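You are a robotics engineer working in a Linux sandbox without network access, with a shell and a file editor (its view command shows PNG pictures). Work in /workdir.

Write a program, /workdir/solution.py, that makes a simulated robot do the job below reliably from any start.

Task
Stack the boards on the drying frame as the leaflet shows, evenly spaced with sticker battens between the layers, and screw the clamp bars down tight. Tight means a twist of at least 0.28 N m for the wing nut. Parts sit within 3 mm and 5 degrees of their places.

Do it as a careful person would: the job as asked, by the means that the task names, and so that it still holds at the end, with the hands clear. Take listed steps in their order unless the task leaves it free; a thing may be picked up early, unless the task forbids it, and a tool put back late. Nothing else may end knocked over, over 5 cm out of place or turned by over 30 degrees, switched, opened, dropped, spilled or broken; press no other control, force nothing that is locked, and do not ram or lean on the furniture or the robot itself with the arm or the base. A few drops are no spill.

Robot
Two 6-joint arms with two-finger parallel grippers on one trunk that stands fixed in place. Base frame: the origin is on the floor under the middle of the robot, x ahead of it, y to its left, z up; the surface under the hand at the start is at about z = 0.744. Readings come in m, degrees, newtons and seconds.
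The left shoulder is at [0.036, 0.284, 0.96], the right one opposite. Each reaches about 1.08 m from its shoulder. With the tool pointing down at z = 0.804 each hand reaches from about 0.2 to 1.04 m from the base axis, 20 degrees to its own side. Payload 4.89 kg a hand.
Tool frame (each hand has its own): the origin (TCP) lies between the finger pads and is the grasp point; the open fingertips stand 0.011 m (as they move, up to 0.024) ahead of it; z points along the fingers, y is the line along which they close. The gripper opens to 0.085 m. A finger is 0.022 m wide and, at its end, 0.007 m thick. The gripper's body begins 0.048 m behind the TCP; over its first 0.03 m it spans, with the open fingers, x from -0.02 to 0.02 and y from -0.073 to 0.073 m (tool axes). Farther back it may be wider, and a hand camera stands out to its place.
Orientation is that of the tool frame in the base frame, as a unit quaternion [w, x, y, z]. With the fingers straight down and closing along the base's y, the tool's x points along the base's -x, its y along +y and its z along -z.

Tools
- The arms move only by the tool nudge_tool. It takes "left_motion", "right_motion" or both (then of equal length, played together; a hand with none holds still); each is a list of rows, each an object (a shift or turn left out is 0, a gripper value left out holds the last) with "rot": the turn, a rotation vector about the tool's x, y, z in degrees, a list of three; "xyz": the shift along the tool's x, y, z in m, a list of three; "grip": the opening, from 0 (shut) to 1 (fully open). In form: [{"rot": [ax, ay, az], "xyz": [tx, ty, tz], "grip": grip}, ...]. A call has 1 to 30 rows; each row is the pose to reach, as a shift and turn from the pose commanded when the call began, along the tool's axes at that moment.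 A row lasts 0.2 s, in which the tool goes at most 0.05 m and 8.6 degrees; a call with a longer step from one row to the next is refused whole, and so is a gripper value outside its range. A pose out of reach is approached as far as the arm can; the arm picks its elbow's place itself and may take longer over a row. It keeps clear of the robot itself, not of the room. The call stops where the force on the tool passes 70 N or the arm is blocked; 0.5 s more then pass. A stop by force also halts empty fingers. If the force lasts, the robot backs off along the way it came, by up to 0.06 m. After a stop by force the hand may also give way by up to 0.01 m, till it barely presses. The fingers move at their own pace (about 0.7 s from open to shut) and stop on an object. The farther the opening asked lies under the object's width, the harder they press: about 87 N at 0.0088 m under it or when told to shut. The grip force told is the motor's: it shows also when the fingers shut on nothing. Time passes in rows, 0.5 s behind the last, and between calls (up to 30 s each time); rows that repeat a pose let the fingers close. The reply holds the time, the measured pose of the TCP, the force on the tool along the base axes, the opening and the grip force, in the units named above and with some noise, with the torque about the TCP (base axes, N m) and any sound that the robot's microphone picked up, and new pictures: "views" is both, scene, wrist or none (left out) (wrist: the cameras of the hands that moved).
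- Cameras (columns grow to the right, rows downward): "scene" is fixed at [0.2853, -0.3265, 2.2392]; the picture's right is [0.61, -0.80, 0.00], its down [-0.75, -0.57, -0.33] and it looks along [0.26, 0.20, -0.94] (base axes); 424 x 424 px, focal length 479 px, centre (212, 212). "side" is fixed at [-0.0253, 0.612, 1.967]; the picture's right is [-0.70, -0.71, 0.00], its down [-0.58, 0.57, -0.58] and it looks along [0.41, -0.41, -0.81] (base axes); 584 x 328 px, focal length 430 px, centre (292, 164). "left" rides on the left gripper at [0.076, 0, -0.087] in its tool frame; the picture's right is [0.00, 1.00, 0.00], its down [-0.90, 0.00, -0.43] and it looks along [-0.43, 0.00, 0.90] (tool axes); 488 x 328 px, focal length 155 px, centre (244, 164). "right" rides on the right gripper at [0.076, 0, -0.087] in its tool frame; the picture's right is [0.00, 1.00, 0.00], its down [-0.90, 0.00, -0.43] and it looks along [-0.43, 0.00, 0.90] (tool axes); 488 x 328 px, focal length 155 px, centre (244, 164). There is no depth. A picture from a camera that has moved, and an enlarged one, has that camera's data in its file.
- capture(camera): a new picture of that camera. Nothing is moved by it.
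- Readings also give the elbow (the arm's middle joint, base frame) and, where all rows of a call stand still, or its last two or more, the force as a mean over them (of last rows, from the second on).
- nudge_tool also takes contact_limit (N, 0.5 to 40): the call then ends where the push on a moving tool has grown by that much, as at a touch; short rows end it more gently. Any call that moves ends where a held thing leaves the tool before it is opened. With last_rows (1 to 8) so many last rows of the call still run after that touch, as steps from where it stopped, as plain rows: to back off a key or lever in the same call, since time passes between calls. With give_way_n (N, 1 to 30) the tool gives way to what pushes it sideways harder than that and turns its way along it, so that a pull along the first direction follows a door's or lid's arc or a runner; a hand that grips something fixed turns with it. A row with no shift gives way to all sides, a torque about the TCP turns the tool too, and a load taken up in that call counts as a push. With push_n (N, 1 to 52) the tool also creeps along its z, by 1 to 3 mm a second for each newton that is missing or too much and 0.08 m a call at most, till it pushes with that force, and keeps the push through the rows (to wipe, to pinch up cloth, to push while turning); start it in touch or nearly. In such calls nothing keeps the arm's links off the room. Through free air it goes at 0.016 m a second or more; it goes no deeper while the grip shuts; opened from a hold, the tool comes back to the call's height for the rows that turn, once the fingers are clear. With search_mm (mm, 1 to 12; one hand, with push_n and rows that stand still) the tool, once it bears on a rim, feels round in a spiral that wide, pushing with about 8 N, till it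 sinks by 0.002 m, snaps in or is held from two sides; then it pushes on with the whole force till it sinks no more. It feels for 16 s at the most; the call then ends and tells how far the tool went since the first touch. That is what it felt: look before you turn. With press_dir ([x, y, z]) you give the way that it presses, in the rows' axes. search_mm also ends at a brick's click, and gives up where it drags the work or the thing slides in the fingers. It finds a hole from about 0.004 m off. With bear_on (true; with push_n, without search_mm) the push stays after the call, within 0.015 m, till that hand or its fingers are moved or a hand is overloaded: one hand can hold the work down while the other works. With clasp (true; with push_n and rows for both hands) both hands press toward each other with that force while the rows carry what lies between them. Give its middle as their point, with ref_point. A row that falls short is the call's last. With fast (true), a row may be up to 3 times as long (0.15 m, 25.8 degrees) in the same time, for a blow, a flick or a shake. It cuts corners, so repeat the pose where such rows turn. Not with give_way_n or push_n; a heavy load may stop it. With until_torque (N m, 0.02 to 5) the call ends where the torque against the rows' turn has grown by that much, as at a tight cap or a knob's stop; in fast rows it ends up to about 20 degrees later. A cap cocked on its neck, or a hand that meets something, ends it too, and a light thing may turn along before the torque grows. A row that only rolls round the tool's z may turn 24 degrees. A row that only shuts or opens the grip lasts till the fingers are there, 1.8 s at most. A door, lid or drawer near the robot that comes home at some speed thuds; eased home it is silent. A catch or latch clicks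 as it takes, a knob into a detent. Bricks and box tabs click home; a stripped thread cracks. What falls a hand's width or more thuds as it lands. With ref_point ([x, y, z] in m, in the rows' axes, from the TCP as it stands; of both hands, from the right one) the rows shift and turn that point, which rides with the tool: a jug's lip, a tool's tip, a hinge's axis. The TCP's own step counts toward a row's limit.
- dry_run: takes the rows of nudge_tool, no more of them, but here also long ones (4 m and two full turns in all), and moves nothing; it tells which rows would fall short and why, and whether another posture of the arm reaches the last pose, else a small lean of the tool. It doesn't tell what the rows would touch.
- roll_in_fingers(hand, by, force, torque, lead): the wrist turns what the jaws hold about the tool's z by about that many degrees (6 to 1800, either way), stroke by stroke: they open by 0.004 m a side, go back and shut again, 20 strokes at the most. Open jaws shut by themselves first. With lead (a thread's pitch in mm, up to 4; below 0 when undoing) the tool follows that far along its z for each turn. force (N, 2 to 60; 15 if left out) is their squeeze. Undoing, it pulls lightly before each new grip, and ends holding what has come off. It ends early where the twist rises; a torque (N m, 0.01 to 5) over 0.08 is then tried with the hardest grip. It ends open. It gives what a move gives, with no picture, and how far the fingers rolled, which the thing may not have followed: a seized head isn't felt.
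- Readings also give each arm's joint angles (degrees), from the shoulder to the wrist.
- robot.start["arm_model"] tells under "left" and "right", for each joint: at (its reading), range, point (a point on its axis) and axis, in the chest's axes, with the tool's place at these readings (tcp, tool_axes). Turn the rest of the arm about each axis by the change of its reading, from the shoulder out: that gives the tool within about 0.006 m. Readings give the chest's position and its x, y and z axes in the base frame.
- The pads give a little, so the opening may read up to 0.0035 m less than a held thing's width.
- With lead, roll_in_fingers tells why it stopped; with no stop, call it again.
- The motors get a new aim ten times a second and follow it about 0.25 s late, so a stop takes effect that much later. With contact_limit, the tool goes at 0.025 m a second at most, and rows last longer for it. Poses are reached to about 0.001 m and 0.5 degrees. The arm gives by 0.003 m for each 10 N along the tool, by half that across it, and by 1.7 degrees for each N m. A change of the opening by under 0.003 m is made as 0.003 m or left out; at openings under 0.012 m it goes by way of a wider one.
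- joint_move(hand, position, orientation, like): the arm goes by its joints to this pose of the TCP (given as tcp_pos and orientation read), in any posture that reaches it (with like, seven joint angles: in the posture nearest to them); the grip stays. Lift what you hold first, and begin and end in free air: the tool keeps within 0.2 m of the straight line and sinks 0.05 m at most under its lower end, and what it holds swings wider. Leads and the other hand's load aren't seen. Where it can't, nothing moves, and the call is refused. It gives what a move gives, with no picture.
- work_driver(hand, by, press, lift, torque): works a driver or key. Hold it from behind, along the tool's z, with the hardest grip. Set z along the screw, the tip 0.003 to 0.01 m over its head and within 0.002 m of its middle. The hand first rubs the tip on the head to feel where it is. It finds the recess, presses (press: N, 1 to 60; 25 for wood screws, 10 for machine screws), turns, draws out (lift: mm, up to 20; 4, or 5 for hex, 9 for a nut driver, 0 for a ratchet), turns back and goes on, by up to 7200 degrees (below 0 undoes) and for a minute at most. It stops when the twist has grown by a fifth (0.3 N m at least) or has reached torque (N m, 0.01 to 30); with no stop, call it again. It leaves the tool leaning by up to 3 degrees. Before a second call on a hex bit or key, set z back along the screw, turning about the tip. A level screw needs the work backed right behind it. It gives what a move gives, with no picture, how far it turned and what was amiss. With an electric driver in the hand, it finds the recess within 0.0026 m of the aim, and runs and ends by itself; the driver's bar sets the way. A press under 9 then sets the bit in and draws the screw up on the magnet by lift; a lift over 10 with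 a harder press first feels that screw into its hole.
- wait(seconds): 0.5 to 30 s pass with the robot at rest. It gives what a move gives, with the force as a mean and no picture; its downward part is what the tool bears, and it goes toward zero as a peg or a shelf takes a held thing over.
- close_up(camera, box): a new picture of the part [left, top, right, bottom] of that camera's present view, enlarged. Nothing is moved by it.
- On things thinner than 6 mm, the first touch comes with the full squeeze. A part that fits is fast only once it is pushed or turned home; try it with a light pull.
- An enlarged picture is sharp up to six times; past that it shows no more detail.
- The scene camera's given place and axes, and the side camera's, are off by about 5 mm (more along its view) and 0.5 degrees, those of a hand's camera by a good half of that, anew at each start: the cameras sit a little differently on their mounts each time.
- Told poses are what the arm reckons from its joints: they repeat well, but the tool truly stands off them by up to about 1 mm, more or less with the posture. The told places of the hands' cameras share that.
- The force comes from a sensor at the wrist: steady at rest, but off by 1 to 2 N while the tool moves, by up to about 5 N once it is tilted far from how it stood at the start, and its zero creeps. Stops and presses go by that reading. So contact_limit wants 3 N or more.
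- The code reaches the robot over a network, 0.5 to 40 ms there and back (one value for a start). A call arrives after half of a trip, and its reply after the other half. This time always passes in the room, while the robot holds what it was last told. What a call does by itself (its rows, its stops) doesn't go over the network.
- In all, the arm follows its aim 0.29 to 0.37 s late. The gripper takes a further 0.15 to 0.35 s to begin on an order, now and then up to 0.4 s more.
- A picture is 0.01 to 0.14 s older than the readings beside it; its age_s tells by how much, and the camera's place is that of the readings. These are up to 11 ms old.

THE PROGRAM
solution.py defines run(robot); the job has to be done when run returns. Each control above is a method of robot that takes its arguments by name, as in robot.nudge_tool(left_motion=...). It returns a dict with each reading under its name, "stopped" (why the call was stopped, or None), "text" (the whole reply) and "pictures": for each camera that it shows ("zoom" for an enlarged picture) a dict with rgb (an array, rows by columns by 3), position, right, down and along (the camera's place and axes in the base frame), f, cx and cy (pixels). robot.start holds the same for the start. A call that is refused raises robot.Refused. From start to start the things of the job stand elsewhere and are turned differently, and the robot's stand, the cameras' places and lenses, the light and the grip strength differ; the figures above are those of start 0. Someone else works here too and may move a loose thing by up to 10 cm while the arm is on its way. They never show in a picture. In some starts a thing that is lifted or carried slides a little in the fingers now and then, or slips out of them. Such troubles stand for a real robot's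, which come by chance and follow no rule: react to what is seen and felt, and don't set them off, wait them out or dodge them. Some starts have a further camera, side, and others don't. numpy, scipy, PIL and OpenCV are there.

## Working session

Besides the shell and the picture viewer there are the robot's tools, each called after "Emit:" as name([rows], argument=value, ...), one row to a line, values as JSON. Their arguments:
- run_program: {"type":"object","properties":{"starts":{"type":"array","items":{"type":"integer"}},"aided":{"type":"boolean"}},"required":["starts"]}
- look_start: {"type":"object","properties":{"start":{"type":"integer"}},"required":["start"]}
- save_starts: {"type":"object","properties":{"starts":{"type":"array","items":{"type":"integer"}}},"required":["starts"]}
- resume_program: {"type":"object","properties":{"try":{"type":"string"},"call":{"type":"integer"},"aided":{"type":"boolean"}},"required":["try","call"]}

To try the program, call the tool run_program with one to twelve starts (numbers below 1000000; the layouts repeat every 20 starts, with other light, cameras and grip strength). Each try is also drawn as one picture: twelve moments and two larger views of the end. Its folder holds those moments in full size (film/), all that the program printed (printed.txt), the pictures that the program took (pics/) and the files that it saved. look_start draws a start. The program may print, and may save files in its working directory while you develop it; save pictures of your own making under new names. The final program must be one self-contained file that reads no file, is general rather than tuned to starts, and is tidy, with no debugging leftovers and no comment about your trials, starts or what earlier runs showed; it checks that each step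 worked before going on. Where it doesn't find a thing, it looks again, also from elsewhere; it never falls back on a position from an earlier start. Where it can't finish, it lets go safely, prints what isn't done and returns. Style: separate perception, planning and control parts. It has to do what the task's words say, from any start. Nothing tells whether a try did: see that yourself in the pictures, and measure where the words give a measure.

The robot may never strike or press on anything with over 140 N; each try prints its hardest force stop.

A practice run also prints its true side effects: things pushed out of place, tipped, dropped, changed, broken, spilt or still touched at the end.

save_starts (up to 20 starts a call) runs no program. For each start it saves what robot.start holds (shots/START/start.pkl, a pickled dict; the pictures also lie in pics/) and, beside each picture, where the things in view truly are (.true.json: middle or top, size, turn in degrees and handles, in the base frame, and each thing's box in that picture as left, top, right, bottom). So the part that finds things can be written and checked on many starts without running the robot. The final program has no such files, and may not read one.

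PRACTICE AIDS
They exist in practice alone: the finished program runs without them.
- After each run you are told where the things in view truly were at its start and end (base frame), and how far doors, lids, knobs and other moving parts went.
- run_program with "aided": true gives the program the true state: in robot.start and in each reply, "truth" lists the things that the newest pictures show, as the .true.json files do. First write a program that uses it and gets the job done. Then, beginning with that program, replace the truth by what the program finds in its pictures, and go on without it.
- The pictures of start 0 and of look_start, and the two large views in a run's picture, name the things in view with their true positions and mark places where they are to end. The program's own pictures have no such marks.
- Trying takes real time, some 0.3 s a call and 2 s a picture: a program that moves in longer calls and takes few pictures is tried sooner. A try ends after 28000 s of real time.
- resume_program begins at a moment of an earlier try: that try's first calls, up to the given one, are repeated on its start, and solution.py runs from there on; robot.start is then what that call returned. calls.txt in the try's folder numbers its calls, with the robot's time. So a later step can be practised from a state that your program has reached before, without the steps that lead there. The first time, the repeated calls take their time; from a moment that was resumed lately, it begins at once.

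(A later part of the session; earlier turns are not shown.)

```bash
cd /workdir && wc -l src/* && cat src/a_head.py src/b_geom.py src/c_models.py
```

```text
   16 src/a_head.py
  161 src/b_geom.py
  180 src/c_models.py
  181 src/d_see.py
  291 src/e_find.py
  314 src/f_plan.py
  233 src/g_control.py
  225 src/h_scout.py
  272 src/i_job.py
 1873 total
"""Build the drying stack: boards, sticker battens, clamp bars and wing nuts.

The file has five parts: geometry and models, perception, planning, control, and the job itself.
Lengths are in metres and angles in degrees; a pose is a 4 x 4 matrix.
"""
import copy
import itertools
from dataclasses import dataclass
from functools import lru_cache

import cv2
import numpy as np
from scipy import ndimage
from scipy.spatial.distance import cdist
from scipy.spatial.transform import Rotation


# ======================================================================================
# Geometry
# ======================================================================================

UP = np.array([0.0, 0.0, 1.0])


def make_pose(position=(0, 0, 0), axes=None):
    pose = np.eye(4)
    pose[:3, 3] = position
    if axes is not None:
        pose[:3, :3] = axes
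    return pose


def shift(x=0.0, y=0.0, z=0.0):
    return make_pose((x, y, z))


def turn(x=0.0, y=0.0, z=0.0):
    """The pose that turns by a rotation vector."""
    return make_pose(axes=cv2.Rodrigues(np.radians([x, y, z]))[0])


def step_pose(step):
    """The pose for three shifts and three turns."""
    return shift(*step[:3]) @ turn(*step[3:])


def turn_about(point, rotation):
    return shift(*point) @ turn(*rotation) @ shift(*-point)


def inverse(pose):
    return make_pose(-pose[:3, :3].T @ pose[:3, 3], pose[:3, :3].T)


def apply(pose, points):
    return np.asarray(points) @ pose[:3, :3].T + pose[:3, 3]


def rotation_vector(pose):
    return np.degrees(Rotation.from_matrix(pose[:3, :3]).as_rotvec())


def heading(vector):
    return np.degrees(np.arctan2(vector[1], vector[0]))


def wrap(angle, period=360.0):
    return (angle + period / 2) % period - period / 2


def unit(vector):
    return vector / np.maximum(np.linalg.norm(vector, axis=-1, keepdims=True), 1e-12)


def angle_between(a, b):
    return np.degrees(np.arccos(np.clip(unit(a) @ unit(b), -1, 1)))


def swing_between(a, b):
    """The rotation vector that takes one direction to another."""
    return angle_between(a, b) * unit(np.cross(a, b))


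def flat_distance(a, b):
    """The distance of two poses, seen from above."""
    return np.linalg.norm(a[:2, 3] - b[:2, 3])


def circle(radius, centre=(0, 0), count=24):
    angles = np.arange(count) * 2 * np.pi / count
    return np.c_[np.cos(angles), np.sin(angles)] * radius + centre


class Prism:
    """A convex outline (anticlockwise), drawn out along z and then posed."""

    def __init__(self, outline, bottom, top, pose=np.eye(4), round_wall=False):
        outline = np.asarray(outline, float)
        count = len(outline)
        low = apply(pose, np.c_[outline, np.full(count, bottom)])
        high = apply(pose, np.c_[outline, np.full(count, top)])
        axis = pose[:3, 2]
        walls = unit(np.cross(np.roll(low, -1, 0) - low, axis))
        self.corners = np.vstack([low, high])
        self.normals = np.vstack([walls, -axis, axis])
        self.offsets = np.r_[(walls * low).sum(1), -axis @ low[0], axis @ high[0]]
        self.edges = []  # start, end, the normals of both faces, seen only as an outline
        for i in range(count):
            after = (i + 1) % count
            self.edges += [(low[i], low[after], walls[i], -axis, False),
                           (high[i], high[after], walls[i], axis, False),
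                           (low[i], high[i], walls[i - 1], walls[i], round_wall)]

    def clearance(self, points):
        """A lower bound for each point's distance; negative inside."""
        return (points @ self.normals.T - self.offsets).max(1)

    def hides(self, points, eye, margin):
        """Which points have the prism, grown by the margin, between them and the eye."""
        outside = points @ self.normals.T - self.offsets - margin
        slope = (eye - points) @ self.normals.T
        slope = np.where(np.abs(slope) < 1e-12, 1e-12, slope)
        crossing = -outside / slope
        enter = np.where(slope < 0, crossing, 0).max(1)
        leave = np.where(slope > 0, crossing, 1).min(1)
        return enter < leave


def block(x, y, z, pose=np.eye(4)):
    """A box, from its three (low, high) spans."""
    return Prism([(x[0], y[0]), (x[1], y[0]), (x[1], y[1]), (x[0], y[1])], *z, pose)


def cylinder(radius, z, centre=(0, 0), pose=np.eye(4), count=24):
    return Prism(circle(radius, centre, count), *z, pose, round_wall=True)


def span(size, middle=0.0):
    return middle - size / 2, middle + size / 2


def hole_rim(radius, centre, z, normal):
    """The edges of a round hole in a level face."""
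    ring = np.c_[circle(radius, centre), np.full(24, z)]
    return [(a, b, normal, normal, False) for a, b in zip(ring, np.roll(ring, -1, 0))]


class Shape:
    """A rigid thing made of prisms, with points spread along its edges."""

    def __init__(self, prisms, rims=(), spacing=0.005):
        self.prisms = prisms
        self.corners = np.vstack([prism.corners for prism in prisms])
        rows = []
        for start, end, face_a, face_b, outline in itertools.chain(rims, *(p.edges for p in prisms)):
            length = np.linalg.norm(end - start)
            count = int(max(1, length / spacing, min(16, 2.5 * length / spacing)))
            for share in (np.arange(count) + 0.5) / count:
                rows.append(np.r_[start + share * (end - start), (end - start) / length, face_a, face_b, outline])
        rows = np.array(rows)
        self.points, self.tangents, self.face_a, self.face_b = np.split(rows[:, :12], 4, axis=1)
        self.outline_only = rows[:, 12] > 0

    def clearance(self, points):
        return np.min([prism.clearance(points) for prism in self.prisms], axis=0)

    def hides(self, points, eye, margin):
        return np.any([prism.hides(points, eye, margin) for prism in self.prisms], axis=0)

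    def edges_seen_from(self, eye):
        """The indices of the edge points that show from a place in the shape's own frame."""
        rays = unit(eye - self.points)
        facing_a, facing_b = (rays * self.face_a).sum(1), (rays * self.face_b).sum(1)
        plain = np.maximum(facing_a, facing_b) > 0.3  # the edges of a face that is only grazed run together
        index = np.flatnonzero(np.where(self.outline_only, facing_a * facing_b < 0, plain))
        return index[~self.hides(self.points[index], eye, -1e-4)]



# ======================================================================================
# Models
# ======================================================================================

ROD_X, ROD_Y, ROD_TOP = 0.110, 0.105, 0.160  # in the frame's axes: x along the boards, z from the table
RODS = [(x, y) for x in (-ROD_X, ROD_X) for y in (-ROD_Y, ROD_Y)]
STRIP_Y, STRIP_WIDTH, STRIP_TOP = 0.080, 0.040, 0.010
BEARER_TOP = 0.046
BOARD_PITCH = 0.062
BOSS_RADIUS, BOSS_HEIGHT = 0.0091, 0.011
WING = np.array([(7.4, 2.5), (11.1, 2.5), (21.1, 11.8), (21.1, 18.9), (18.3, 21.7), (12.2, 20.8), (6.2, 11)]) / 1000
THREAD_PITCH = 0.00125
FULL_GAP = 0.085
ROUGH_TABLE_HEIGHT = 0.744


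@dataclass(frozen=True, eq=False)
class Kind:
    """A sort of part. Its origin is the middle of its underside; its length runs along x, its width along y."""
    name: str
    length: float
    width: float
    height: float
    shape: Shape
    wood: str = ""


@dataclass(eq=False)
class Body:
    shape: Shape
    pose: np.ndarray
    kind: Kind = None

    @property
    def position(self):
        return self.pose[:3, 3]

    @property
    def middle(self):
        return apply(self.pose, (0, 0, self.kind.height / 2))

    @property
    def corners(self):
        return apply(self.pose, self.shape.corners)

    @property
    def points(self):
        return apply(self.pose, self.shape.points)

    def carried_by(self, pose):
        """This body, given in the axes of something that has that pose."""
        return self.at(pose @ self.pose)

    def at(self, pose):
        return Body(self.shape, pose, self.kind)

    def clearance(self, points):
        return self.shape.clearance(apply(inverse(self.pose), points))

    def hides(self, points, eye, margin):
        back = inverse(self.pose)
        return self.shape.hides(apply(back, points), apply(back, eye), margin)


def part(kind, pose):
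    return Body(kind.shape, pose, kind)


def timber_kind(name, wood, length, width, height, holes=()):
    rims = [edge for x in holes for edge in hole_rim(0.005, (x, 0), height, UP)]
    return Kind(name, length, width, height, Shape([block(span(length), span(width), (0, height))], rims), wood)


def nut_kind():
    wings = [Prism(WING, -0.0016, 0.0016, turn(z=side) @ turn(x=90)) for side in (-90, 90)]
    rims = hole_rim(0.0042, (0, 0), BOSS_HEIGHT, UP) + hole_rim(0.0042, (0, 0), 0, -UP)
    shape = Shape([cylinder(BOSS_RADIUS, (0, BOSS_HEIGHT))] + wings, rims, spacing=0.004)
    return Kind("wing nut", 2 * BOSS_RADIUS, 2 * WING[:, 0].max(), WING[:, 1].max(), shape)


def frame_shape():
    prisms = [block(span(0.30), span(STRIP_WIDTH, y), (0, STRIP_TOP)) for y in (-STRIP_Y, STRIP_Y)]
    prisms += [block(span(0.04, x), span(0.25), (STRIP_TOP, BEARER_TOP)) for x in (-ROD_X, ROD_X)]
    for rod in RODS:
        prisms += [cylinder(0.004, (BEARER_TOP, ROD_TOP - 0.002), rod, count=12),
                   cylinder(0.003, (ROD_TOP - 0.002, ROD_TOP), rod, count=12)]
    return Shape(prisms)


def fingertip(gap):
    """How far the fingertips stand ahead of the TCP at an opening."""
    return np.sqrt(0.0572 ** 2 - (gap / 2 - 0.005) ** 2) - 0.0327


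@lru_cache(maxsize=64)
def jaws_shape(gap):
    tip, pad = fingertip(gap), gap / 2
    finger = [(pad, tip - 0.045), (pad + 0.033, tip - 0.045), (pad + 0.013, tip - 0.005), (pad, tip - 0.005)]
    links = [(0.005, -0.082), (0.069, -0.082), (pad + 0.033, tip - 0.045), (pad, tip - 0.045)]
    prisms = [block(span(0.04), span(0.05), (-0.082, -0.05))]
    for side in (turn(z=-90) @ turn(x=90), turn(z=90) @ turn(x=90)):
        prisms += [block((pad, pad + 0.008), (tip - 0.038, tip), span(0.022), side),
                   Prism(finger, -0.009, 0.009, side), Prism(links, -0.02, 0.02, side)]
    return Shape(prisms, spacing=0.008)


DARK, ORANGE, PALE = (timber_kind(f"{wood} board", wood, 0.30, 0.042, 0.018) for wood in ("dark", "orange", "pale"))
BATTEN = timber_kind("sticker batten", "pale", 0.25, 0.024, 0.014, holes=(-ROD_Y, ROD_Y))
BAR = timber_kind("clamp bar", "dark", 0.25, 0.032, 0.022, holes=(-ROD_Y, ROD_Y))
BOARDS = (DARK, ORANGE, PALE)
NUT = nut_kind()
FRAME = frame_shape()
ROD_TIP = Shape([cylinder(0.004, (-0.008, -0.0025)), cylinder(0.003, (-0.0001, 0))], spacing=0.002)
HOUSING = Shape([block((-0.054, 0.038), span(0.076), (-0.15, -0.084)),  # the gripper's motor and the hand camera
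                 block((0.066, 0.099), span(0.028), (-0.125, -0.085))], spacing=0.008)


def leaflet_slots():
    """The parts in the leaflet's order, posed in the frame's axes."""
    slots, height = [], BEARER_TOP
    for kind in (DARK, BATTEN, ORANGE, BATTEN, PALE, BAR):
        if kind in BOARDS:
            slots += [part(kind, shift(0, y, height)) for y in (0, BOARD_PITCH, -BOARD_PITCH)]
        else:
            slots += [part(kind, shift(x, 0, height) @ turn(z=90)) for x in (-ROD_X, ROD_X)]
        height += kind.height
    return slots + [part(NUT, shift(*rod, height)) for rod in RODS]


SLOTS = leaflet_slots()


@lru_cache(maxsize=4)
def stack_shape(slots):
    """The frame with the timber in those slots, as one rigid thing."""
    return Shape(FRAME.prisms + [block(span(slot.kind.length), span(slot.kind.width), (0, slot.kind.height), slot.pose)
                                 for slot in slots if slot.kind is not NUT])


class Bench:
    """What is known of the work: the frame, the part in each filled slot (in the frame's axes), the loose parts."""

    def __init__(self):
        self.frame, self.table = None, ROUGH_TABLE_HEIGHT
        self.filled, self.loose = {}, []
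        self.strays = []  # parts that fell or lie out of place, each where it was last seen
        self.outline = None  # round the piece of the table that has been seen to bear things
        self.misses = []  # the tool poses of picks that failed

    @property
    def stack(self):
        return [self.frame] + [body.carried_by(self.frame.pose) for body in self.filled.values()]

    @property
    def open_slots(self):
        return [slot for slot in SLOTS if slot not in self.filled]

    @property
    def ceiling(self):
        return self.table + ROD_TOP + 0.03

    def target(self, slot):
        return slot.carried_by(self.frame.pose)

    def neighbours(self, body):
        return self.stack + [other for other in self.loose
                             if other is not body and flat_distance(other.pose, body.pose) < 0.45]

    def forget(self, body):
        self.loose = [other for other in self.loose if other is not body]
        self.strays = [other for other in self.strays if other is not body]

    def misses_on(self, body):
        return sum(body.clearance(apply(pose, [(0, 0, 0.015)]))[0] < 0.01 for pose in self.misses)

    def margin_of(self, points):
        """How far some points stay inside the outline."""
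        return min(cv2.pointPolygonTest(self.outline, point[:2].tolist(), True) for point in points)
```

```bash
cd /workdir && cat src/d_see.py
```

```text
# ======================================================================================
# Perception: fitting models to the edges in pictures
# ======================================================================================

class View:
    """A picture with its camera's pose, and the bodies that screen parts of it."""

    def __init__(self, picture, correction=np.eye(4), screens=()):
        self.image = cv2.GaussianBlur(picture["rgb"].astype(np.float32), (0, 0), 0.8)
        left, _, right = np.linalg.svd(np.c_[picture["right"], picture["down"], picture["along"]])
        self.pose = make_pose(picture["position"], left @ right) @ correction
        self.focal = picture["f"]
        self.centre = np.array([picture["cx"], picture["cy"]]) - 0.5
        self.size = np.array(self.image.shape[1::-1])
        self.screens = list(screens)

    @property
    def eye(self):
        return self.pose[:3, 3]

    def project(self, points):
        seen = apply(inverse(self.pose), points)
        return seen[:, :2] / np.maximum(seen[:, 2:], 1e-3) * self.focal + self.centre

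    def shows(self, points, others=()):
        pixels = self.project(points)
        shown = ((pixels > 3) & (pixels < self.size - 4)).all(1)
        for body, margin in [(screen, 0.003) for screen in self.screens] + [(other, -0.0007) for other in others]:
            shown[shown] = ~body.hides(points[shown], self.eye, margin)
        return shown

    def sample(self, pixels):
        """The colours at a two-dimensional array of pixels."""
        pixels = np.clip(pixels, -1, self.size).astype(np.float32)
        return cv2.remap(self.image, pixels, None, cv2.INTER_CUBIC, borderMode=cv2.BORDER_REPLICATE)

    def corrected(self, correction):
        view = copy.copy(self)
        view.pose = self.pose @ correction
        return view


class EdgeTrace:
    """The picture's contrast across a body's visible edges, and how the edges move with the unknowns.

    The twelve unknowns are a step of the body and a step of the camera, each in units of its freedom.
    """
    STEP = 0.5

    def __init__(self, view, body, others, freedom, spread):
        index = body.shape.edges_seen_from(apply(inverse(body.pose), view.eye))
        index = index[view.shows(apply(body.pose, body.shape.points[index]), others)]
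        self.count = len(index)
        if not self.count:
            return
        to_camera = inverse(view.pose) @ body.pose
        self.points = body.shape.points[index]
        self.crosswise = np.abs(body.shape.tangents[index, 1]) > 0.9
        seen = apply(to_camera, self.points)
        pixels = view.project(apply(body.pose, self.points))
        along = unit(view.project(apply(body.pose, self.points + 1e-4 * body.shape.tangents[index])) - pixels)
        across = along[:, ::-1] * (-1, 1)
        self.pixels_per_metre = view.focal / seen[:, 2]
        pull = np.c_[across, -(across * seen[:, :2]).sum(1) / seen[:, 2]] * self.pixels_per_metre[:, None]
        own = pull @ to_camera[:3, :3]
        self.slopes = freedom * np.c_[own, np.radians(np.cross(self.points, own)),
                                      -pull, -np.radians(np.cross(seen, pull))]
        self.reach = int(np.clip(2.5 * spread * np.percentile(np.linalg.norm(self.slopes, axis=1), 85), 2, 60))
        offsets = np.arange(-self.reach - 2, self.reach + 2.1, self.STEP)
        lines = pixels[:, None] + offsets[:, None] * across[:, None]
        colours = np.mean([view.sample(lines + aside * along[:, None]) for aside in (-1.5, 0, 1.5)], axis=0)
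        before, after = colours[:, :-4], colours[:, 4:]
        brightness = ndimage.maximum_filter1d(np.linalg.norm(after + before, axis=2) / 2, 13, axis=1)
        self.contrast = np.linalg.norm(after - before, axis=2) / (0.85 * brightness + 40)
        self.offsets = offsets[2:-2]

    def merits(self, steps, slack):
        """How much contrast the edges would lie on after each step; slack is a share of the reach."""
        merit = self.contrast / (self.contrast + 0.1)
        merit = ndimage.gaussian_filter1d(merit, slack * self.reach / self.STEP, axis=1, mode="constant")
        merit[:, [0, -1]] = 0
        columns = np.rint((steps @ self.slopes.T - self.offsets[0]) / self.STEP).astype(int)
        return merit[np.arange(self.count), np.clip(columns, 0, len(self.offsets) - 1)].sum(1)

    def nearest_edges(self):
        """For each point the offset of the likeliest edge in pixels, and its distinctness from 0 to 1."""
        before, here, after = self.contrast[:, :-2], self.contrast[:, 1:-1], self.contrast[:, 2:]
        offsets = self.offsets[1:-1]
        appeal = np.sqrt(here) * np.exp(-(offsets / self.reach) ** 2) * ((here >= before) & (here > after))
        best = np.arange(self.count), appeal.argmax(1)
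        bend = np.minimum(before[best] - 2 * here[best] + after[best], -1e-9)
        between = np.clip((before[best] - after[best]) / (2 * bend), -1, 1)
        distinct = np.clip((here[best] - 0.015) / 0.04, 0, 1) * (appeal[best] > 0)
        return offsets[best[1]] + self.STEP * between, distinct


@dataclass
class Fit:
    body: Body
    correction: np.ndarray
    support: float = 0.0  # the share of the visible edges that the pictures bear out
    end_support: float = 0.0  # the same for the edges that run along the body's width


def fit_edges(views, body, freedom, others=(), camera_freedom=np.zeros(6), search=True):
    """Moves a body, and the camera if that is free, till its edges lie on those in the pictures.

    A freedom holds the likely errors along and about the body's (or the camera's) own axes.
    """
    freedom = np.r_[freedom, camera_freedom]
    total, correction = np.zeros(12), np.eye(4)
    for stage, spread in enumerate((1.0, 0.3, 0.15, 0.05)):
        traces = [EdgeTrace(view.corrected(correction), body, others, freedom, spread) for view in views]
        traces = [trace for trace in traces if trace.count]
        if sum(trace.count for trace in traces) < 15:
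            return Fit(body, correction)
        if stage == 0 and search:
            step = searched_step(traces)
        else:
            step, borne_out = solved_step(traces, total)
        total += step
        body = body.at(body.pose @ step_pose((step * freedom)[:6]))
        correction = correction @ step_pose((step * freedom)[6:])
    ends = borne_out[np.hstack([trace.crosswise for trace in traces])]
    return Fit(body, correction, borne_out.mean(), ends.mean() if len(ends) > 5 else 1.0)


def searched_step(traces):
    scatter = np.random.default_rng(0).normal(size=(2500, 12)) * np.any(traces[0].slopes, axis=0)
    best = scatter[0] = np.zeros(12)
    for spread in (1.0, 0.35, 0.12):
        steps = best + spread * scatter
        merits = sum(trace.merits(steps, 0.06 * spread) for trace in traces)
        best = steps[np.argmax(merits * np.exp(-0.005 * (steps ** 2).sum(1)))]
    return best


def solved_step(traces, total):
    slopes = np.vstack([trace.slopes for trace in traces])
    offsets, distinct = np.hstack([trace.nearest_edges() for trace in traces])
    leeway = np.hstack([0.5 + 0.0002 * trace.pixels_per_metre for trace in traces])
    reach = np.hstack([np.full(trace.count, trace.reach) for trace in traces])
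    step = np.zeros(12)
    for _ in range(8):
        weights = distinct / (1 + ((offsets - slopes @ step) / np.maximum(0.7 * leeway, reach / 5)) ** 2)
        step = np.linalg.solve(slopes.T @ (slopes * weights[:, None]) + np.eye(12),
                               slopes.T @ (weights * offsets) - total)
    return step, distinct * (np.abs(offsets - slopes @ step) < 1.6 * leeway)


def refit(view, body, freedom, others=()):
    """Fits a body near where it is expected, and searches more widely if that does not convince."""
    fit = fit_edges([view], body, freedom, others)
    for widening in (2, 4):
        if fit.support < 0.82 or fit.end_support < 0.5:
            wider = fit_edges([view], body, np.multiply(freedom, widening), others).body
            fit = max(fit, fit_edges([view], wider, freedom, others), key=lambda fit: fit.support + fit.end_support / 4)
    return fit


def freedom_of(level=0.0, height=0.0, yaw=0.0, tilt=0.0):
    return np.array([level, level, height, tilt, tilt, yaw])


def calibrate_camera(views, frame):
    """The frame's pose and a hand camera's mounting error, from views of the frame from several sides."""
    singles = [fit_edges([view], frame, freedom_of(0.008, 0.007, 1.0)).body for view in views]
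    singles = [fit_edges([view], body, freedom_of(0.002, 0.004, 0.5, 0.3)).body for view, body in zip(views, singles)]
    rows = np.vstack([np.c_[np.eye(3), -view.pose[:3, :3]] for view in views] + [0.05 * np.eye(6)[3:]])
    places = np.hstack([body.position for body in singles] + [np.zeros(3)])
    solution = np.linalg.lstsq(rows, places, rcond=None)[0]
    yaw = heading(np.median([body.pose[:3, 0] for body in singles], axis=0))
    fit = Fit(frame.at(shift(*solution[:3]) @ turn(z=yaw)), shift(*solution[3:]))
    for _ in range(2):
        before = fit.correction
        fit = fit_edges([view.corrected(before) for view in views], fit.body, freedom_of(0.001, 0.002, 0.3),
                        camera_freedom=freedom_of(0.001, 0.002, 0.3, 0.3), search=False)
        fit.correction = before @ fit.correction
    return fit
```

```bash
cd /workdir && cat src/e_find.py
```

```text
# ======================================================================================
# Perception: finding things
# ======================================================================================

WORK_AREA = np.array([(0.12, -0.85), (1.15, 0.85)])


class TopMap:
    """A level plane as pictures show it, seen from straight above, in logarithmic colours."""

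    def __init__(self, views, area, height, cell, others=()):
        self.origin, self.height, self.cell = np.array(area[0]), height, cell
        x, y = np.meshgrid(*(np.arange(low, high, cell) for low, high in zip(*area)))
        self.points = np.dstack([x, y, np.full_like(x, height)])
        total, count = np.zeros(self.points.shape, np.float32), np.zeros(x.shape, np.float32)
        coarse = self.points[1::3, 1::3]
        for view in views:
            shown = view.shows(coarse.reshape(-1, 3), others).reshape(coarse.shape[:2])
            shown = cv2.resize(shown.astype(np.float32), x.shape[::-1]) > 0.9
            total += view.sample(view.project(self.points.reshape(-1, 3)).reshape(*x.shape, 2)) * shown[..., None]
            count += shown
        self.known = count > 0
        self.colours = np.log(np.maximum(total, 0) / np.maximum(count, 1)[..., None] + 8)
        self.table_colour = commonest(self.colours[self.known]) if self.known.any() else np.zeros(3)
        self.colours = ((self.colours - self.table_colour) * self.known[..., None]).astype(np.float32)

    def colour_beside(self, bodies):
        """The colour of the table near these bodies, clear of their shadows."""
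        points, colours = self.points[self.known][::7], self.colours[self.known][::7]
        gaps = np.min([body.clearance(points) for body in bodies] + [np.ones(len(points))], axis=0)
        beside = (gaps > 0.015) & (gaps < 0.08)
        return self.table_colour + (commonest(colours[beside]) if beside.any() else 0)

    def scan(self, feature, score, least, step=2.0):
        """The places where a pattern of boxes scores well, best first, as (score, pose).

        The score gets a function for the feature's mean over a box (x, y, length, width) of the pattern.
        """
        rows, columns = feature.shape
        best, best_yaw = np.full(feature.shape, -np.inf, np.float32), np.zeros(feature.shape)
        for yaw in np.arange(0, 180, step):
            warp = cv2.getRotationMatrix2D((columns / 2, rows / 2), yaw, 1)
            size = (np.abs(warp[:, :2]) @ (columns, rows)).astype(int)
            warp[:, 2] += (size - (columns, rows)) / 2
            scores = score(self.box_means(cv2.warpAffine(feature, warp, tuple(size))))
            scores = cv2.warpAffine(scores, warp, (columns, rows), flags=cv2.WARP_INVERSE_MAP | cv2.INTER_LINEAR)
            best_yaw[scores > best] = yaw
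            best = np.maximum(best, scores)
        return [(best[at], shift(*self.points[at]) @ turn(z=best_yaw[at])) for at in self.peaks(best, least, 0.02)]

    def box_means(self, feature):
        rows, columns = feature.shape
        rim = int(0.2 / self.cell)

        @lru_cache(maxsize=None)
        def blurred(*size):
            means = cv2.blur(feature, tuple(int(side / self.cell / 2) * 2 + 1 for side in size))
            return cv2.copyMakeBorder(means, rim, rim, rim, rim, cv2.BORDER_CONSTANT)

        def mean(x, y, length, width):
            column, row = rim + round(x / self.cell), rim + round(y / self.cell)
            return blurred(length, width)[row:row + rows, column:column + columns]

        return mean

    def peaks(self, scores, least, apart):
        tops = (scores == ndimage.maximum_filter(scores, int(2 * apart / self.cell))) & (scores > least)
        return sorted(zip(*np.nonzero(tops)), key=lambda at: -scores[at])


def commonest(colours):
    """The colour that most of the others lie close to."""
    colours = colours[::max(1, len(colours) // 1500)]
    tints = np.c_[colours[:, 0] - colours[:, 1], colours[:, 1] - colours[:, 2], colours[:, 1] / 6]
    close = cdist(tints, tints) < 0.04
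    return colours[close[close.sum(1).argmax()]].mean(0)


def area_round(position, radius):
    return np.array([position[:2] - radius, position[:2] + radius])


def find_frame(views, area, table):
    """Finds the frame by its two green strips."""
    def strips(mean):
        pieces = [mean(x, y, 0.055, 0.03) - np.maximum(mean(x, y - 0.04, 0.055, 0.02), mean(x, y + 0.04, 0.055, 0.02))
                  for x in (-0.055, 0, 0.055) for y in (-STRIP_Y, STRIP_Y)]
        return (np.min(pieces, axis=0) + np.mean(pieces, axis=0)) / 2

    top = TopMap(views, area, table + STRIP_TOP, 0.004)
    fits = []
    for _, pose in top.scan(top.colours[..., 1] - top.colours[..., 0], strips, 0.08, step=3.0)[:3]:
        fit = fit_edges(views, Body(FRAME, shift(z=-STRIP_TOP) @ pose), freedom_of(0.006, 0.008, 2.0))
        fits.append(fit_edges(views, fit.body, freedom_of(0.003, 0.005, 0.7)))
    return max(fits, key=lambda fit: fit.support, default=None)


def plank_score(kind):
    """Scores a rectangle of the kind's size that is more like wood than what lies all round it."""
    third, core = kind.length / 3 - 0.004, kind.width - 0.008

    def score(mean):
        sides = [mean(x, 0, third, core) - mean(x, side * (kind.width / 2 + 0.007), third, 0.006)
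                 for x in (-third, 0, third) for side in (-1, 1)]
        ends = [mean(end * (kind.length / 2 - 0.007), 0, 0.008, core)
                - mean(end * (kind.length / 2 + 0.008), 0, 0.008, core) for end in (-1, 1)]
        sides, ends = (sum(np.log(np.maximum(step, 0.02)) for step in steps) / len(steps) for steps in (sides, ends))
        return np.exp(0.55 * sides + 0.45 * ends)

    return score


def face_grid(body, grown, height, rows):
    """Points in rows along a piece of timber, whose outline is grown or shrunk first."""
    x, y = np.meshgrid(np.linspace(*span(body.kind.length + 2 * grown), 30),
                       np.linspace(*span(body.kind.width + 2 * grown), rows))
    return apply(body.pose, np.c_[x.ravel(), y.ravel(), np.full(x.size, height)])


def top_face(body):
    return face_grid(body, -0.005, body.kind.height, 3)


def share_shown(views, body, others=()):
    points = face_grid(body, 0.004, body.kind.height, 2)
    return np.any([view.shows(points, others) for view in views], axis=0).mean()


def colours_at(views, points, others=()):
    colours = [view.sample(view.project(points)[None])[0][view.shows(points, others)] for view in views]
    return np.log(np.maximum(np.vstack(colours), 0) + 8)


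def overlap(a, b):
    """Whether two parts claim the same room."""
    return (b.clearance(face_grid(a, -0.004, a.kind.height / 2, 3)) < 0).mean() > 0.1


def share_like(colours, colour):
    off = colours - colour
    return np.mean((np.abs(off[:, 0] - off[:, 2]) < 0.15) & (np.abs(off[:, 0]) < 0.2))


def both_ends_seen(views, body, colour, others=()):
    """Whether the wood's colour is seen to stop just where the body does."""
    def colours_across(x, heights):
        points = [(x, y, z) for y in np.linspace(-0.007, 0.007, 7) for z in heights]
        return colours_at(views, apply(body.pose, points), others)

    for end in (-1, 1):
        inside = colours_across(end * (body.kind.length / 2 - 0.006), [body.kind.height])
        outside = colours_across(end * (body.kind.length / 2 + 0.006), [0, body.kind.height])
        if not (len(inside) and len(outside) and share_like(inside, colour) > 0.6 > share_like(outside, colour)):
            return False
    return True


class Palette:
    """Tells the kinds of timber apart by their size and by their tint: their colour beside the table's."""
    TINT = np.array([[1, 1, 1], [0, -1, 0], [-1, 0, 0]])  # red less blue, red less green, red
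    SCATTER = np.array([0.09, 0.04, 0.11])
    WOODS = {"dark": (0.35, 0.23, -0.06), "orange": (0.43, 0.19, 0.42), "pale": (0.11, 0.0, 0.42)}

    def __init__(self):
        self.tints = {kind: np.array(self.WOODS[kind.wood]) for kind in BOARDS + (BATTEN, BAR)}

    def oddness(self, kind, tint):
        return np.linalg.norm((tint - self.tints[kind]) / self.SCATTER, axis=-1)

    def kind_like(self, kind, tint):
        return min(BOARDS, key=lambda board: self.oddness(board, tint)) if kind in BOARDS else kind

    def learn(self, finds):
        """Shifts all tints together till they suit the finds, and then takes each kind's from its own finds."""
        def misfit(offset):
            return sum(min(self.oddness(self.kind_like(find.body.kind, find.tint - offset), find.tint - offset), 4)
                       for find in finds)

        offset = min((find.tint - tint for find in finds for tint in self.tints.values()), key=misfit, default=0)
        kinds = [self.kind_like(find.body.kind, find.tint - offset) for find in finds]
        for kind, tint in self.tints.items():
            own = [find.tint for find, like in zip(finds, kinds) if like is kind]
            self.tints[kind] = np.median(own + [tint + offset], axis=0)


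@dataclass
class Find:
    body: Body
    merit: float
    whole: bool = True
    tint: np.ndarray = None


def find_planks(views, area, table, palette, others=()):
    """The pieces of timber that lie on the table, best first."""
    top = TopMap(views, area, table + 0.017, 0.0025, others)
    lightness, redness = (top.colours @ np.float32(weights) for weights in ((1.6, 0, -1), (1.9, -1.3, -0.5)))
    finds = []
    for kind, feature in ((PALE, lightness), (BATTEN, lightness), (DARK, redness), (BAR, redness)):
        for score, pose in top.scan(feature, plank_score(kind), 0.14)[:20]:
            guess = part(kind, shift(z=-0.017) @ pose)
            if share_shown(views, guess, others) > 0.6:
                fit = fit_edges(views, guess, (0.003, 0.0015, 0, 0, 0, 0.8), others)
                colours = colours_at(views, top_face(fit.body), others)
                colour = np.median(colours, axis=0)
                if share_like(colours, colour) > 0.8:
                    merit = score * np.sqrt(fit.support) * share_like(colours, colour) ** 2
                    whole = both_ends_seen(views, fit.body, colour, others)
                    finds.append(Find(fit.body, merit, whole, colour @ Palette.TINT))
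    table_tint = top.colour_beside([find.body for find in without_overlaps(finds)]) @ Palette.TINT
    for find in finds:
        find.tint = find.tint - table_tint
        find.body = part(palette.kind_like(find.body.kind, find.tint), find.body.pose)
    return without_overlaps([find for find in finds if palette.oddness(find.body.kind, find.tint) < 4.5])


def without_overlaps(finds):
    kept = []
    for find in sorted(finds, key=lambda find: -find.merit):
        if not any(overlap(find.body, other.body) for other in kept):
            kept.append(find)
    return kept


def resting_nut(position, yaw, upright, floor, roll=0.0):
    """A nut on a level floor; one on its side has its wings toward the yaw."""
    pose = shift(*position[:2], floor) @ turn(z=yaw)
    return part(NUT, pose if upright else pose @ shift(z=BOSS_RADIUS) @ turn(y=90) @ turn(z=roll))


def stands_upright(nut):
    return nut.pose[2, 2] > 0.7


def nut_pattern(yaw, upright, cell):
    """The faces of a resting nut that look up, and so mirror the sky."""
    half = round(0.028 / cell)
    x, y = np.meshgrid(*[np.arange(-3 * half - 1, 3 * half + 2) * cell / 3] * 2)
    ahead, aside, _ = apply(turn(z=-yaw), np.c_[x.ravel(), y.ravel(), np.zeros(x.size)]).T
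    if upright:
        radius = np.hypot(ahead, aside)
        bright = (radius > 0.0042) & ((radius < BOSS_RADIUS) | (np.abs(ahead) < 0.0016) & (radius < NUT.width / 2))
    else:
        bright = NUT.shape.clearance(np.c_[np.zeros(x.size), aside, ahead + BOSS_HEIGHT]) < 0
    return cv2.GaussianBlur(bright.reshape(x.shape).astype(np.float32), (0, 0), 0.004 / cell)[1::3, 1::3]


def find_nuts(views, area, floor, others=()):
    """The nuts that rest on a level floor, best first."""
    top = TopMap(views, area, floor + BOSS_HEIGHT, 0.0015, others)
    shine = top.colours @ np.float32([-0.6, 0, 1.2])
    rests = [(yaw, False) for yaw in range(0, 360, 15)] + [(yaw, True) for yaw in range(0, 180, 15)]
    likeness, best_rest = np.zeros(shine.shape, np.float32), np.zeros(shine.shape, int)
    for index, rest in enumerate(rests):
        pattern = nut_pattern(*rest, top.cell)
        near = cv2.dilate(np.float32(pattern > 0.3), np.ones((7, 7)))
        pattern = (pattern - pattern[near > 0].mean()) * near / pattern[near > 0].std()
        mean, square, match = (cv2.filter2D(image, -1, kernel / near.sum())
                               for image, kernel in ((shine, near), (shine ** 2, near), (shine, pattern)))
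        match /= np.sqrt(np.maximum(square - mean ** 2, 0) + 0.08 ** 2)
        best_rest[match > likeness] = index
        likeness = np.maximum(likeness, match)
    finds = []
    for at in top.peaks(likeness, 0.55, 0.016)[:12]:
        yaw, upright = rests[best_rest[at]]
        origin = apply(shift(*top.points[at]) @ turn(z=yaw), (0 if upright else -BOSS_HEIGHT, 0, 0))
        fit = fit_resting_nut(views, resting_nut(origin, yaw, upright, floor), floor, others)
        finds.append(Find(fit.body, likeness[at] * np.sqrt(fit.support)))
    return sorted((find for find in finds if find.merit > 0.52), key=lambda find: -find.merit)


def fit_resting_nut(views, nut, floor, others=()):
    roll = np.degrees(np.arcsin(nut.pose[2, 1]))
    for spread in (1.0, 0.4):
        if stands_upright(nut):
            fit = fit_edges(views, nut, spread * freedom_of(0.001, 0, 15), others)
        else:
            fit = fit_edges(views, nut, spread * np.array([0, 0.001, 0.001, 5, 0, 0]), others)
            fit.body = resting_nut(fit.body.position, heading(fit.body.pose[:3, 2]), False, floor, roll)
        nut = fit.body
    return fit


def fit_rolled_nut(steep_view, slant_view, nut, floor, others):
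    """A nut on its side may have rolled till a wing is down, which shows only in a slanting view."""
    fits = [fit_resting_nut([steep_view], nut.at(nut.pose @ turn(z=roll)), floor, others)
            for roll in (0, 10, -10, 20, -20)]
    log("  rolls", [(round(f.support, 2), round(fit_edges([slant_view], f.body, freedom_of(0.001, 0.001), others).support, 2)) for f in fits])
    return max(fits, key=lambda fit: fit_edges([slant_view], fit.body, freedom_of(0.001, 0.001), others).support)
```

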